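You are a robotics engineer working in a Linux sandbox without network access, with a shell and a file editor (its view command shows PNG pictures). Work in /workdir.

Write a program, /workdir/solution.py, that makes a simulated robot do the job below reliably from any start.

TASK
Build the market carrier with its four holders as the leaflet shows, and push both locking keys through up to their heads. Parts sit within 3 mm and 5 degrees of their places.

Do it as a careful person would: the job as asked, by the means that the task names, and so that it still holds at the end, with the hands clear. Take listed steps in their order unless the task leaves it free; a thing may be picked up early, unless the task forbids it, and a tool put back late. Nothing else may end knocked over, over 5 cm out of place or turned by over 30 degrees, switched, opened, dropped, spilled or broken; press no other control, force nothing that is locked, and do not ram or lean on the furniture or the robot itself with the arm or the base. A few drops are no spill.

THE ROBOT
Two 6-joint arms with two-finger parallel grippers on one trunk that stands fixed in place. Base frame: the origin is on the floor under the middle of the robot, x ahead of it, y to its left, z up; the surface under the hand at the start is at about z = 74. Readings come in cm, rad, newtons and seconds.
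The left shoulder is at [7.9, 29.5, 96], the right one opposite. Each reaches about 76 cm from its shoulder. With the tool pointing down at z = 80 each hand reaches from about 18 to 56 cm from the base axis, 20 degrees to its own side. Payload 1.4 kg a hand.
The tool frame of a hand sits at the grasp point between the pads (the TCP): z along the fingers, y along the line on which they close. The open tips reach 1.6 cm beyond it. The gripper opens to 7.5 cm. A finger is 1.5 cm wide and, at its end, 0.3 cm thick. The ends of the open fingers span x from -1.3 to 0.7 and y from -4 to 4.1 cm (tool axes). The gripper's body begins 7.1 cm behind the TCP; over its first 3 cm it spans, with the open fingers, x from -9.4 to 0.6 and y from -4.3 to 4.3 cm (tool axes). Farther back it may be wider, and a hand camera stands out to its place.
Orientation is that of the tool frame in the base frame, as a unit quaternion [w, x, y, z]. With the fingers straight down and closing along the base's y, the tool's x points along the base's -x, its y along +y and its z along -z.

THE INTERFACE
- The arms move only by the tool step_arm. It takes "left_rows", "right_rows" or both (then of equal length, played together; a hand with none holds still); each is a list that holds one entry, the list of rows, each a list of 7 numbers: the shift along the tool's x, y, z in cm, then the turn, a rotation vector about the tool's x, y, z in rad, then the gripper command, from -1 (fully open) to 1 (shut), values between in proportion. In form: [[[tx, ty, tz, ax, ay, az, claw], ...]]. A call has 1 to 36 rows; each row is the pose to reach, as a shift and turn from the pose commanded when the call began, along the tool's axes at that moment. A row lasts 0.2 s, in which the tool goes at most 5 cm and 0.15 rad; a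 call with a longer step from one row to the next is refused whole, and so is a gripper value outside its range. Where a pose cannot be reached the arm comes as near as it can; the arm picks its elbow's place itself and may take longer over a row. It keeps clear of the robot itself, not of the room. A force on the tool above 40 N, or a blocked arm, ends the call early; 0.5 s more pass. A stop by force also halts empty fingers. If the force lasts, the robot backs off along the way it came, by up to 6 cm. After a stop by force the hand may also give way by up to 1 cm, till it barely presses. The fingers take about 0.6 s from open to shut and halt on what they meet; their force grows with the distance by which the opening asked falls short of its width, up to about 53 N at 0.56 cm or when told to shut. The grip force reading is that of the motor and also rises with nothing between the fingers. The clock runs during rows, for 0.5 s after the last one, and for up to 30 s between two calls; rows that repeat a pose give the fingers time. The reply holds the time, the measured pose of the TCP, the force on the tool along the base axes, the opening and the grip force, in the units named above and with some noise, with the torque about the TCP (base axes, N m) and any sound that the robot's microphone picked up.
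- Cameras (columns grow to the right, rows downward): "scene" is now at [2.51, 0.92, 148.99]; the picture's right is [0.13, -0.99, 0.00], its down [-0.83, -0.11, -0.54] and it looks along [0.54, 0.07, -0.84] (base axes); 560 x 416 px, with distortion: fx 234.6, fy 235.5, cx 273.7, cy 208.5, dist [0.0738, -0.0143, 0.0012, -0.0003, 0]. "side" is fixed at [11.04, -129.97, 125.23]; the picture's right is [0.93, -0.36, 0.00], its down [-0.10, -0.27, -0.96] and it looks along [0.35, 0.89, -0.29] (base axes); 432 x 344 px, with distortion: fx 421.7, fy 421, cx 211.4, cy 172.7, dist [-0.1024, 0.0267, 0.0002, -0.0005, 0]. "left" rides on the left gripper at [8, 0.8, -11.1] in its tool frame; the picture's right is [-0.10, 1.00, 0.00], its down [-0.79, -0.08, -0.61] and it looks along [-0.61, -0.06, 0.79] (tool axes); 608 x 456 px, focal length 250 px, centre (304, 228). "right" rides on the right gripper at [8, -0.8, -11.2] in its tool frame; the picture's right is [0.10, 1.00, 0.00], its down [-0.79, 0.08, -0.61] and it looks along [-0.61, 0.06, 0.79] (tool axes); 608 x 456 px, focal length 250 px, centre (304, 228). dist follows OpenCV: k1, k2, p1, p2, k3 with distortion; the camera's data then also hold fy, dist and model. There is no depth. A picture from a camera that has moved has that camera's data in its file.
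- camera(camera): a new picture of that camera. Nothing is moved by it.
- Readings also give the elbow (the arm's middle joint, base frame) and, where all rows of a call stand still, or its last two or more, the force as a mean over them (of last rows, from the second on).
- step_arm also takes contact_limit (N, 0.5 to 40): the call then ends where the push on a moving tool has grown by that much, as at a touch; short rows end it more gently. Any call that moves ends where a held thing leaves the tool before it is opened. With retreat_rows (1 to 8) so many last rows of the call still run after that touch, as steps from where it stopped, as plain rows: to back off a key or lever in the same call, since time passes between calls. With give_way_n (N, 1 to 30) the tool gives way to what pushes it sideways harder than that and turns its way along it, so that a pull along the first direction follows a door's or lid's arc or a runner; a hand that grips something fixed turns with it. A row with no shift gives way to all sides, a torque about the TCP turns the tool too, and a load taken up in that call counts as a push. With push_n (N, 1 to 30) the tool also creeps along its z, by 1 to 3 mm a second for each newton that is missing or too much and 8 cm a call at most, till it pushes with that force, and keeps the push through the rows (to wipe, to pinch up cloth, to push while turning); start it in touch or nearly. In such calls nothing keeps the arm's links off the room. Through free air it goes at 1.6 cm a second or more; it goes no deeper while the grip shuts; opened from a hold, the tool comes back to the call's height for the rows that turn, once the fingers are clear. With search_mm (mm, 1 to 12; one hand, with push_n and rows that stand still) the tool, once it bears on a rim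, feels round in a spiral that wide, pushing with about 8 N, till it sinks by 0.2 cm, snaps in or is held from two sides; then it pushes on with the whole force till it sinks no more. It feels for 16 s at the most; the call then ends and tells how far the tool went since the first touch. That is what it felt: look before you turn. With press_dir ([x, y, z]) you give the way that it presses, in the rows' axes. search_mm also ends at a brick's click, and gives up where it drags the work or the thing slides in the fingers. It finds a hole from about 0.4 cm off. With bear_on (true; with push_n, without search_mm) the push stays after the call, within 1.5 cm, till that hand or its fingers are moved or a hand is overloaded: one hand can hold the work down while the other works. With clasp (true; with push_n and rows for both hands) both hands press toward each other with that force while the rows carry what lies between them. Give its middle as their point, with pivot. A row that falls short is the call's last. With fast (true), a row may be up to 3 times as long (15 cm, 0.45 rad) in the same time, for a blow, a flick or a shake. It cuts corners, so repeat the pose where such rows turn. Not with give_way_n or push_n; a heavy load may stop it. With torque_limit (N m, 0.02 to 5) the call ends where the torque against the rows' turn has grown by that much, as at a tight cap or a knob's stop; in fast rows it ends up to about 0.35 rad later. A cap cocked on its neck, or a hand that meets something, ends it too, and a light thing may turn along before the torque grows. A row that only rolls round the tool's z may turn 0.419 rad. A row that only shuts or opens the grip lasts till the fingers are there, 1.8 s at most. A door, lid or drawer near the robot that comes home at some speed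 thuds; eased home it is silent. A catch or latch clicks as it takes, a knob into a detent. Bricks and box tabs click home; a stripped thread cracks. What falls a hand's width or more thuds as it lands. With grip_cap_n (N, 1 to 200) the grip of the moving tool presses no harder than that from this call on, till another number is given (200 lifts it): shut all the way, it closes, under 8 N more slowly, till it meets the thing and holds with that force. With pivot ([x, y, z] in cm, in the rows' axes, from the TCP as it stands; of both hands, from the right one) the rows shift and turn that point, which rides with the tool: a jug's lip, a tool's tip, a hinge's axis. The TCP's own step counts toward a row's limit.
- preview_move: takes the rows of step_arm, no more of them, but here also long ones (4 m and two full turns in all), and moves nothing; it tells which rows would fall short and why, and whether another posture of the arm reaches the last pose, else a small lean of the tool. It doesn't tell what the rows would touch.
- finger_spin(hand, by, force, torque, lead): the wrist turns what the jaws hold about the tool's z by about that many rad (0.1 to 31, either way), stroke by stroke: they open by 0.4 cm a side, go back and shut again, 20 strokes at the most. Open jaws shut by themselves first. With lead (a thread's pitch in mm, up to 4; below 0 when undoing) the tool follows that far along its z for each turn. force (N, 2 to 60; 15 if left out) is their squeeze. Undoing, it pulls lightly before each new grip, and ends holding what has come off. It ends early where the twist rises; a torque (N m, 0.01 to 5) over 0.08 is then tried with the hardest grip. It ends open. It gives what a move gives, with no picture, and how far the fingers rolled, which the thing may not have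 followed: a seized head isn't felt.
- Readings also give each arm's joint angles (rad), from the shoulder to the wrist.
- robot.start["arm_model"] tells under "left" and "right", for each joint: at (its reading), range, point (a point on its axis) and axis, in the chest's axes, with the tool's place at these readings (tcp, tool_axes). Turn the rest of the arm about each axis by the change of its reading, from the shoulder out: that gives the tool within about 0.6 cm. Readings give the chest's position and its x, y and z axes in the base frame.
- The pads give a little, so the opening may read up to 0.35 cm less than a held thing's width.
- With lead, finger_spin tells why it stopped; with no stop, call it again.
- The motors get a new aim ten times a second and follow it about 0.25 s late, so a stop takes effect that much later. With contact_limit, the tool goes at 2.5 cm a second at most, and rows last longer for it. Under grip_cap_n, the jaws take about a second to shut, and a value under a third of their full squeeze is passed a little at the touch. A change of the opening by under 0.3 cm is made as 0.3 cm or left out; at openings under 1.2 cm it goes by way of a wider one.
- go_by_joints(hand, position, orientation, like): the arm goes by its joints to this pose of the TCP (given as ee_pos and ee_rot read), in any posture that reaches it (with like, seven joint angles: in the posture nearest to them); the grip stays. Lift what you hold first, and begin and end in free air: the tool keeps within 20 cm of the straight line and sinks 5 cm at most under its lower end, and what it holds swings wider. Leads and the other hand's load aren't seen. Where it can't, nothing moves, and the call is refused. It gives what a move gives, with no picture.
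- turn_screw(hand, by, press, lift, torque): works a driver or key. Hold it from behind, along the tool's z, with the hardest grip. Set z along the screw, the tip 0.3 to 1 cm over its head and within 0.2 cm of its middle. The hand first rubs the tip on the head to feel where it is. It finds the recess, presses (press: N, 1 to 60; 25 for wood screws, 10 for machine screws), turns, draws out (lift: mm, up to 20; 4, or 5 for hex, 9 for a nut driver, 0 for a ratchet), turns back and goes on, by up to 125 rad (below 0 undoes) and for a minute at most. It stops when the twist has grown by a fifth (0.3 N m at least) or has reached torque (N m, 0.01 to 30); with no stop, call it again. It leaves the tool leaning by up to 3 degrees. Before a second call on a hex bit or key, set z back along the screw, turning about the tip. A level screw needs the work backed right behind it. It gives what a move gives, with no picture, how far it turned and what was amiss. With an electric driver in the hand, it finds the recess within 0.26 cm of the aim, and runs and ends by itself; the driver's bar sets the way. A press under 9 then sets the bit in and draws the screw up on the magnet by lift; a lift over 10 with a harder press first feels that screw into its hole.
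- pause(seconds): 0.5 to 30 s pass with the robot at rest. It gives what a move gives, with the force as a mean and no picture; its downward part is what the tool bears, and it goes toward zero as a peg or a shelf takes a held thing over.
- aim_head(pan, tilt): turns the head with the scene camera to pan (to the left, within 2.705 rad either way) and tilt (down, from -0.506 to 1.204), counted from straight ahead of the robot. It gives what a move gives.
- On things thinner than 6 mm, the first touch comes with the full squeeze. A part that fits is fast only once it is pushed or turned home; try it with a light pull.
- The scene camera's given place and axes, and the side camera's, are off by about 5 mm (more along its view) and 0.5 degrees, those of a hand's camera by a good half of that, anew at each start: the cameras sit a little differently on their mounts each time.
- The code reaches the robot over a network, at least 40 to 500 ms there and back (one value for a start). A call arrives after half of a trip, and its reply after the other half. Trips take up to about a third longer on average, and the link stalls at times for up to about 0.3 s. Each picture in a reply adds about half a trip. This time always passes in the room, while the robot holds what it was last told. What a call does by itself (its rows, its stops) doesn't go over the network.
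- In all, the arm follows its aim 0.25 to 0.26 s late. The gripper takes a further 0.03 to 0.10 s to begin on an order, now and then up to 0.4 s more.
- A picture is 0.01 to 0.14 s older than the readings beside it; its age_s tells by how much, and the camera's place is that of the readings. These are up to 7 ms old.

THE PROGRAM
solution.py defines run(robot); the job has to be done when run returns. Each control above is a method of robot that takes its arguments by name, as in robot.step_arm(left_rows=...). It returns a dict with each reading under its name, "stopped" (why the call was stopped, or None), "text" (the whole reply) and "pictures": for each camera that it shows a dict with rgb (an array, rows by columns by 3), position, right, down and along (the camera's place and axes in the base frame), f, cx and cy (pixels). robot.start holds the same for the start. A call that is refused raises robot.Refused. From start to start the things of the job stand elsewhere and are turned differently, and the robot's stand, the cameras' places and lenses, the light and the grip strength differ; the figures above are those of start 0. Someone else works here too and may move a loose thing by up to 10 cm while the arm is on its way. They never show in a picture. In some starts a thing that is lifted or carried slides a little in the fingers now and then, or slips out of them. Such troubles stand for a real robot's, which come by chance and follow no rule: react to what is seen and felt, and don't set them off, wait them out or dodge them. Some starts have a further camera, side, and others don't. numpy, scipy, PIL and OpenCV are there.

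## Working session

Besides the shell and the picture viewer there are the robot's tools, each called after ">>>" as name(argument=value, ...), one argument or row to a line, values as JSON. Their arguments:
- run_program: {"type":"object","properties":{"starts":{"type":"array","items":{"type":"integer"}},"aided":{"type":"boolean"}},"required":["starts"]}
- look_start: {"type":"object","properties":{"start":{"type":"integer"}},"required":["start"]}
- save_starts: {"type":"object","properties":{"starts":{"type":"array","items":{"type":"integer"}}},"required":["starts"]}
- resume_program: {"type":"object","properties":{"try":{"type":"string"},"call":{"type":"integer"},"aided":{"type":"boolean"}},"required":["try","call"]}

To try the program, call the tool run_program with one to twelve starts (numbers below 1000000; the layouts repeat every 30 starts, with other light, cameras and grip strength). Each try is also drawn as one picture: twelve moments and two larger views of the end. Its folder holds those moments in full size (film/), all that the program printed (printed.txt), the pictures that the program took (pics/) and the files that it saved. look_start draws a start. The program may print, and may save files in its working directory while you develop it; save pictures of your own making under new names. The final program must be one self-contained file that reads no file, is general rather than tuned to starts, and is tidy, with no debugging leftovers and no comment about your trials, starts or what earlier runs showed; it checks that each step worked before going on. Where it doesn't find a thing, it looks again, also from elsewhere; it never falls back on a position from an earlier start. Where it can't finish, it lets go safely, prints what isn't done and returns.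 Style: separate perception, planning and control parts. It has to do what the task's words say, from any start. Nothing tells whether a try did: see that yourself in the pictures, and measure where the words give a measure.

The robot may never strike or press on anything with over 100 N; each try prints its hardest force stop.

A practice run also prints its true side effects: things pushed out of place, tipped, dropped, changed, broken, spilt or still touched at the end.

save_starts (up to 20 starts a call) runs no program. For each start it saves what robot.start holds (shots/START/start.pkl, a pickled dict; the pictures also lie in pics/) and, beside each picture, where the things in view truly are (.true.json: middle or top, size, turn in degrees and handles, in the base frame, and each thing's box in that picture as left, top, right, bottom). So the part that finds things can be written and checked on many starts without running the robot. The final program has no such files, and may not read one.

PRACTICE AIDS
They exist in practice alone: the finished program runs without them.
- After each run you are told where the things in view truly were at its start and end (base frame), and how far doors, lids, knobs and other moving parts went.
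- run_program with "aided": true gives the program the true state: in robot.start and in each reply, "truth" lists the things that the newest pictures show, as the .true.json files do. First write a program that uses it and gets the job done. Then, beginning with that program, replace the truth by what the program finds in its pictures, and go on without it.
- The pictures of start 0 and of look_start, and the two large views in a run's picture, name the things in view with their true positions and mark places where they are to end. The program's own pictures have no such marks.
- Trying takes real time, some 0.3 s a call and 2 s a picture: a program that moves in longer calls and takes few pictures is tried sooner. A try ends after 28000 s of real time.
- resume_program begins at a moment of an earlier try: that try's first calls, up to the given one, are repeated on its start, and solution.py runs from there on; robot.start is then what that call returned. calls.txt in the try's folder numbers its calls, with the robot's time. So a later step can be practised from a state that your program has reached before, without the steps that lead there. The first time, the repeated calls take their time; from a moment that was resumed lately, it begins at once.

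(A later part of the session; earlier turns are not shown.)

>>> run_program(
  starts=[9,3,0,14,20,26],
  aided=true,
)

```text
start 9: the program ran to its end; ended at 1528 s after 816 calls; force stops 0; side effects: none; picture: runs/024_start9/film.png
truly, at the start (base frame, cm): carrier floor middle [51.9, 8.0, 74.9], turned -87.0 degrees; long divider middle [51.4, -13.5, 77.4], turned -4.0 degrees; long divider middle [51.0, -17.7, 77.4], turned -4.0 degrees; long divider middle [50.7, -21.9, 77.4], turned -4.0 degrees; cross divider middle [50.4, -26.1, 77.0], turned -4.0 degrees; carrier upright middle [31.4, -30.4, 85.3], turned -16.0 degrees; locking key middle [30.4, 11.8, 74.9], turned 51.0 degrees; carrier upright middle [42.2, -38.6, 85.3], turned -131.0 degrees; locking key middle [28.6, 3.0, 74.9], turned 170.0 degrees; handle bar middle [36.3, 6.4, 74.8], turned -92.0 degrees; stall card middle [36.1, -18.7, 77.9], turned -94.0 degrees; seat block middle [38.0, 30.5, 75.6], turned 9.0 degrees; market holder middle [46.3, 41.2, 81.9], turned 1.0 degrees; seat block middle [33.7, 44.6, 75.6], turned -8.0 degrees; market holder middle [47.1, 29.2, 81.9], turned 1.0 degrees; seat block middle [42.9, 52.9, 75.6], turned -136.0 degrees
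truly, at the end (base frame, cm): carrier floor middle [45.6, 5.8, 74.9], turned -88.0 degrees; long divider middle [55.0, 6.2, 77.4], turned -88.0 degrees; long divider middle [45.6, 5.9, 77.4], turned 92.0 degrees; long divider middle [36.2, 5.6, 77.4], turned 92.0 degrees; cross divider middle [45.5, 5.9, 77.8], turned 2.0 degrees; carrier upright middle [45.2, 17.7, 85.8], turned 92.0 degrees; locking key middle [45.9, -5.6, 96.2], turned -88.0 degrees; carrier upright middle [45.9, -5.9, 85.8], turned -88.0 degrees; locking key middle [45.3, 17.4, 96.2], turned 92.0 degrees; handle bar middle [45.6, 5.9, 94.4], turned -88.0 degrees; stall card middle [45.6, 5.9, 96.7], turned -88.0 degrees; seat block middle [40.4, 11.3, 76.4], turned -89.0 degrees; market holder middle [50.6, 0.6, 83.7], turned 2.0 degrees; market holder middle [50.3, 11.7, 83.7], turned 2.0 degrees; seat block middle [40.7, 0.1, 76.4], turned 92.0 degrees; market holder middle [40.3, 11.4, 83.7], turned 1.0 degrees
Mishap: the carrier floor was not where it had been
Mishap: the long divider has not stayed in its seat
Not in place: a seat block
calls 816 t 1528.0

start 3: the program ran to its end; ended at 2074 s after 1172 calls; force stops 1, the hardest at 41 N; side effects: none; picture: runs/024_start3/film.png
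truly, at the start (base frame, cm): carrier floor middle [52.5, 0.6, 74.9], turned -91.0 degrees; long divider middle [50.2, -19.9, 77.4], turned -1.0 degrees; long divider middle [50.2, -24.1, 77.4], turned -1.0 degrees; long divider middle [50.1, -28.3, 77.4], turned -1.0 degrees; cross divider middle [50.0, -32.5, 77.0], turned -1.0 degrees; carrier upright middle [46.6, -45.9, 85.3], turned 55.0 degrees; locking key middle [28.0, 17.2, 74.9], turned -160.0 degrees; carrier upright middle [44.8, -16.5, 85.3], turned 89.0 degrees; locking key middle [29.4, -19.0, 74.9], turned -40.0 degrees; handle bar middle [37.4, 2.6, 74.8], turned -88.0 degrees; stall card middle [35.3, -25.9, 77.9], turned -91.0 degrees; seat block middle [32.4, 36.4, 75.6], turned 168.0 degrees; market holder middle [45.8, 40.5, 81.9], turned -5.0 degrees; seat block middle [30.3, 44.7, 75.6], turned 114.0 degrees; market holder middle [47.5, 26.2, 81.9], turned -5.0 degrees; seat block middle [50.5, 51.3, 75.6], turned 154.0 degrees
truly, at the end (base frame, cm): carrier floor middle [46.4, -0.1, 74.9], turned -90.0 degrees; long divider middle [37.0, -0.2, 77.4], turned 90.0 degrees; long divider middle [55.8, -0.1, 77.4], turned 90.0 degrees; long divider middle [46.4, -0.2, 77.4], turned 90.0 degrees; cross divider middle [46.4, -0.2, 77.8], turned 0.0 degrees; carrier upright middle [46.3, 11.6, 85.8], turned 90.0 degrees; locking key middle [46.5, -11.6, 96.2], turned -90.0 degrees; carrier upright middle [46.5, -11.9, 85.8], turned 90.0 degrees; locking key middle [46.4, 11.3, 96.1], turned 90.0 degrees; handle bar middle [46.5, -0.1, 94.4], turned 90.0 degrees; stall card middle [46.4, -0.2, 96.7], turned -90.0 degrees; seat block middle [51.3, 5.5, 76.4], turned 90.0 degrees; market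 holder middle [51.3, -5.7, 83.7], turned 0.0 degrees; seat block middle [41.4, -5.7, 76.4], turned -90.0 degrees; market holder middle [41.2, 5.4, 83.7], turned 0.0 degrees; seat block middle [41.3, 5.4, 76.4], turned 90.0 degrees
Mishap: the left arm was stopped: stopped in row 2 (left hand): the force on the tool passed its limit at 41 N (the readings are from after the stop); the commanded pose is now the measured one
Mishap: the holder was not where it had been
Mishap: the holder was not where it had been
Not in place: a seat block
calls 1172 t 2073.7

start 0: the program ran to its end; ended at 196 s after 72 calls; force stops 0; side effects: none; picture: runs/024_start0/film.png
truly, at the start (base frame, cm): carrier floor middle [58.6, -2.7, 74.9], turned -90.0 degrees; long divider middle [55.4, -25.8, 77.4], turned -7.0 degrees; long divider middle [54.8, -30.0, 77.4], turned -7.0 degrees; long divider middle [54.3, -34.2, 77.4], turned -7.0 degrees; cross divider middle [53.7, -38.3, 77.0], turned -7.0 degrees; carrier upright middle [70.7, -43.1, 85.3], turned -15.0 degrees; locking key middle [35.8, -15.2, 74.9], turned 160.0 degrees; carrier upright middle [51.1, -50.9, 85.3], turned 61.0 degrees; locking key middle [35.5, 3.9, 74.9], turned 4.0 degrees; handle bar middle [41.7, -4.7, 74.8], turned -90.0 degrees; stall card middle [39.8, -30.2, 77.9], turned -97.0 degrees; seat block middle [38.0, 35.9, 75.6], turned -81.0 degrees; market holder middle [50.1, 31.7, 81.9], turned 19.0 degrees; seat block middle [45.4, 46.3, 75.6], turned 162.0 degrees; market holder middle [49.3, 18.3, 81.9], turned 3.0 degrees; seat block middle [37.1, 22.7, 75.6], turned 172.0 degrees
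truly, at the end (base frame, cm): carrier floor middle [58.6, -2.7, 74.9], turned -90.0 degrees; long divider middle [55.4, -25.8, 77.4], turned -7.0 degrees; long divider middle [54.8, -30.0, 77.4], turned -7.0 degrees; long divider middle [54.3, -34.2, 77.4], turned -7.0 degrees; cross divider middle [53.7, -38.3, 77.0], turned -7.0 degrees; carrier upright middle [70.7, -43.1, 85.3], turned -15.0 degrees; locking key middle [35.8, -15.2, 74.9], turned 160.0 degrees; carrier upright middle [51.1, -50.9, 85.3], turned 61.0 degrees; locking key middle [35.5, 3.9, 74.9], turned 4.0 degrees; handle bar middle [32.6, -43.2, 74.8], turned 90.0 degrees; stall card middle [39.8, -30.2, 77.9], turned -97.0 degrees; seat block middle [38.0, 35.9, 75.6], turned -81.0 degrees; market holder middle [50.1, 31.7, 81.9], turned 19.0 degrees; seat block middle [45.4, 46.3, 75.6], turned 162.0 degrees; market holder middle [49.3, 18.3, 81.9], turned 3.0 degrees; seat block middle [37.1, 22.7, 75.6], turned 172.0 degrees
Mishap: the seat block's seat is out of reach
Mishap: the seat block's seat is out of reach
Mishap: the seat block's seat is out of reach
Mishap: the seat block's seat is out of reach
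Mishap: the seat block's seat is out of reach
Mishap: the seat block's seat is out of reach
Mishap: the seat block's seat is out of reach
Not finished: the seat block's seat is out of reach. Still to be fitted: seat block, seat block, seat block, seat block, long divider, long divider, long divider, cross divider, holder, holder, holder, holder, upright, upright, handle bar, locking key, locking key, stall card.
calls 72 t 189.4

start 14: the program ran to its end; ended at 1814 s after 918 calls; force stops 0; side effects: none; picture: runs/024_start14/film.png
truly, at the start (base frame, cm): carrier floor middle [56.5, -3.0, 74.9], turned -97.0 degrees; long divider middle [54.8, -24.3, 77.4], turned 0.0 degrees; long divider middle [54.8, -28.5, 77.4], turned 0.0 degrees; long divider middle [54.8, -32.7, 77.4], turned 0.0 degrees; cross divider middle [54.8, -36.9, 77.0], turned 0.0 degrees; carrier upright middle [36.0, -20.2, 85.3], turned 171.0 degrees; locking key middle [35.1, -9.6, 74.9], turned 46.0 degrees; carrier upright middle [69.4, -45.1, 85.3], turned -129.0 degrees; locking key middle [34.0, -28.2, 74.9], turned 67.0 degrees; handle bar middle [40.8, -3.7, 74.8], turned -90.0 degrees; stall card middle [40.0, -30.6, 77.9], turned -90.0 degrees; seat block middle [43.0, 17.9, 75.6], turned 9.0 degrees; market holder middle [53.6, 33.2, 81.9], turned 86.0 degrees; seat block middle [40.0, 25.8, 75.6], turned -111.0 degrees; market holder middle [51.7, 19.1, 81.9], turned 0.0 degrees; seat block middle [37.5, 36.5, 75.6], turned 47.0 degrees
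truly, at the end (base frame, cm): carrier floor middle [46.7, -1.6, 74.9], turned -96.0 degrees; long divider middle [56.0, -2.6, 77.4], turned 84.0 degrees; long divider middle [37.3, -0.7, 77.4], turned 84.0 degrees; long divider middle [46.7, -1.6, 77.4], turned 84.0 degrees; cross divider middle [46.7, -1.6, 77.8], turned -6.0 degrees; carrier upright middle [47.9, 10.2, 85.8], turned 84.0 degrees; locking key middle [47.8, 9.8, 96.1], turned 84.0 degrees; carrier upright middle [45.4, -13.3, 85.8], turned -96.0 degrees; locking key middle [45.5, -13.0, 96.1], turned -96.0 degrees; handle bar middle [46.7, -1.5, 94.4], turned -96.0 degrees; stall card middle [46.6, -1.5, 96.7], turned -95.0 degrees; seat block middle [41.1, -6.7, 76.4], turned -96.0 degrees; market holder middle [52.1, 3.5, 83.7], turned -5.0 degrees; market holder middle [50.9, -7.5, 83.7], turned -6.0 degrees; seat block middle [51.0, -7.7, 76.4], turned 84.0 degrees; market holder middle [41.2, -6.7, 83.7], turned -4.0 degrees
calls 918 t 1813.5

start 20: the program crashed; ended at 684 s after 316 calls; force stops 0; side effects: cr rail2 is still touched; picture: runs/024_start20/film.png
truly, at the start (base frame, cm): carrier floor middle [55.7, 7.3, 74.9], turned -93.0 degrees; long divider middle [54.8, -14.3, 77.4], turned 0.0 degrees; long divider middle [54.8, -18.5, 77.4], turned 0.0 degrees; long divider middle [54.8, -22.7, 77.4], turned 0.0 degrees; cross divider middle [54.8, -26.9, 77.0], turned 0.0 degrees; carrier upright middle [69.2, -23.6, 85.3], turned -39.0 degrees; locking key middle [34.5, 12.0, 74.9], turned 119.0 degrees; carrier upright middle [72.4, -17.2, 85.3], turned 96.0 degrees; locking key middle [33.5, -14.1, 74.9], turned -117.0 degrees; handle bar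 middle [40.3, 7.8, 74.8], turned -88.0 degrees; stall card middle [40.0, -20.6, 77.9], turned -90.0 degrees; seat block middle [63.2, 38.8, 75.6], turned -174.0 degrees; market holder middle [49.4, 51.6, 81.9], turned -48.0 degrees; seat block middle [35.0, 50.3, 75.6], turned -103.0 degrees; market holder middle [52.8, 28.1, 81.9], turned -4.0 degrees; seat block middle [36.1, 39.0, 75.6], turned -70.0 degrees
truly, at the end (base frame, cm): carrier floor middle [46.2, 4.7, 74.9], turned -93.0 degrees; long divider middle [54.8, -14.3, 77.4], turned 0.0 degrees; long divider middle [54.8, -18.5, 77.4], turned 0.0 degrees; long divider middle [56.0, 6.7, 79.2], turned 88.0 degrees; cross divider middle [54.8, -26.9, 77.0], turned 0.0 degrees; carrier upright middle [69.2, -23.6, 85.3], turned -39.0 degrees; locking key middle [33.2, 23.3, 74.9], turned 7.0 degrees; carrier upright middle [72.4, -17.2, 85.3], turned 96.0 degrees; locking key middle [33.5, -14.1, 74.9], turned -117.0 degrees; handle bar middle [47.1, -42.1, 74.8], turned 180.0 degrees; stall card middle [39.9, -20.6, 77.9], turned -90.0 degrees; seat block middle [41.5, 10.5, 76.4], turned 87.0 degrees; market holder middle [49.4, 51.6, 81.9], turned -48.0 degrees; seat block middle [51.0, -1.1, 76.4], turned 87.0 degrees; market holder middle [52.8, 28.1, 81.9], turned -4.0 degrees; seat block middle [51.5, 10.1, 76.4], turned 87.0 degrees
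s/numpy/linalg/_linalg.py:2431: RuntimeWarning: invalid value encountered in det
  r = _umath_linalg.det(a, signature=signature)
calls 316 t 684.0
Traceback (most recent call last):
  File "solution.py", line 2879, in run
    try: _run(spy)
         ~~~~^^^^^
  File "solution.py", line 2782, in run
    builder.build()
    ~~~~~~~~~~~~~^^
  File "solution.py", line 2767, in build
    self.persist(self.fill, seat)
    ~~~~~~~~~~~~^^^^^^^^^^^^^^^^^
  File "solution.py", line 2706, in persist
    if step(*arguments):
       ~~~~^^^^^^^^^^^^
  File "solution.py", line 2816, in g
    r=f(s,*a,**k)
  File "solution.py", line 2662, in fill
    self.insert(hold, seat)
    ~~~~~~~~~~~^^^^^^^^^^^^
  File "solution.py", line 2816, in g
    r=f(s,*a,**k)
  File "solution.py", line 2543, in insert
    self.draw_out(hold, seat)
    ~~~~~~~~~~~~~^^^^^^^^^^^^
  File "solution.py", line 2500, in draw_out
    arm.glide(self.tool_for(thing, shift(*-inward * way) @ here), step=0.3)
    ~~~~~~~~~^^^^^^^^^^^^^^^^^^^^^^^^^^^^^^^^^^^^^^^^^^^^^^^^^^^^^^^^^^^^^^
  File "solution.py", line 2082, in glide
    self.follow(self.postures(lines([self.tool(), *stops], step)), **options)
                              ~~~~~^^^^^^^^^^^^^^^^^^^^^^^^^^^^^
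  File "solution.py", line 92, in lines
    distance, angle = separation(A, B)
                      ~~~~~~~~~~^^^^^^
  File "solution.py", line 80, in separation
    v = to_vector(inverse(A) @ B)
  File "solution.py", line 75, in to_vector
    return np.concatenate([T[..., :3, 3], Rotation.from_matrix(T[..., :3, :3]).as_rotvec()], -1)
                                          ~~~~~~~~~~~~~~~~~~~~^^^^^^^^^^^^^^^^
  File "scipy/spatial/transform/_rotation.pyx", line 1159, in scipy.spatial.transform._rotation.Rotation.from_matrix
numpy.linalg.LinAlgError: SVD did not converge

start 26: the program ran to its end; ended at 1372 s after 773 calls; force stops 0; side effects: none; picture: runs/024_start26/film.png
truly, at the start (base frame, cm): carrier floor middle [45.9, 2.9, 74.9], turned -94.0 degrees; long divider middle [42.4, -18.3, 77.4], turned -3.0 degrees; long divider middle [42.1, -22.5, 77.4], turned -3.0 degrees; long divider middle [41.9, -26.7, 77.4], turned -3.0 degrees; cross divider middle [41.6, -30.8, 77.0], turned -3.0 degrees; carrier upright middle [59.8, -30.8, 85.3], turned -93.0 degrees; locking key middle [24.4, 1.7, 74.9], turned -103.0 degrees; carrier upright middle [59.2, -21.7, 85.3], turned -28.0 degrees; locking key middle [25.1, -11.4, 74.9], turned 14.0 degrees; handle bar middle [30.6, 6.5, 74.8], turned -90.0 degrees; stall card middle [27.2, -23.7, 77.9], turned -93.0 degrees; seat block middle [33.3, 30.7, 75.6], turned -94.0 degrees; market holder middle [34.7, 52.5, 81.9], turned -51.0 degrees; seat block middle [25.5, 40.9, 75.6], turned 32.0 degrees; market holder middle [41.8, 31.5, 81.9], turned 2.0 degrees; seat block middle [54.9, 41.3, 75.6], turned 171.0 degrees
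truly, at the end (base frame, cm): carrier floor middle [45.9, 2.9, 74.9], turned -94.0 degrees; long divider middle [55.3, 2.2, 77.4], turned 86.0 degrees; long divider middle [45.9, 2.9, 77.4], turned 86.0 degrees; long divider middle [36.6, 3.7, 77.4], turned 85.0 degrees; cross divider middle [45.9, 2.9, 77.8], turned -5.0 degrees; carrier upright middle [46.8, 14.7, 85.8], turned -94.0 degrees; locking key middle [45.1, -8.5, 96.2], turned -94.0 degrees; carrier upright middle [45.0, -8.9, 85.8], turned 86.0 degrees; locking key middle [46.8, 14.4, 96.1], turned 86.0 degrees; handle bar middle [46.0, 2.9, 94.4], turned -94.0 degrees; stall card middle [45.9, 2.9, 96.7], turned -94.0 degrees; seat block middle [40.5, -2.2, 76.4], turned 86.0 degrees; market holder middle [50.3, -2.9, 83.7], turned 176.0 degrees; seat block middle [51.3, 8.1, 76.4], turned 86.0 degrees; market holder middle [51.2, 8.1, 83.7], turned -4.0 degrees; seat block middle [50.4, -3.0, 76.4], turned 86.0 degrees
calls 773 t 1372.0
```

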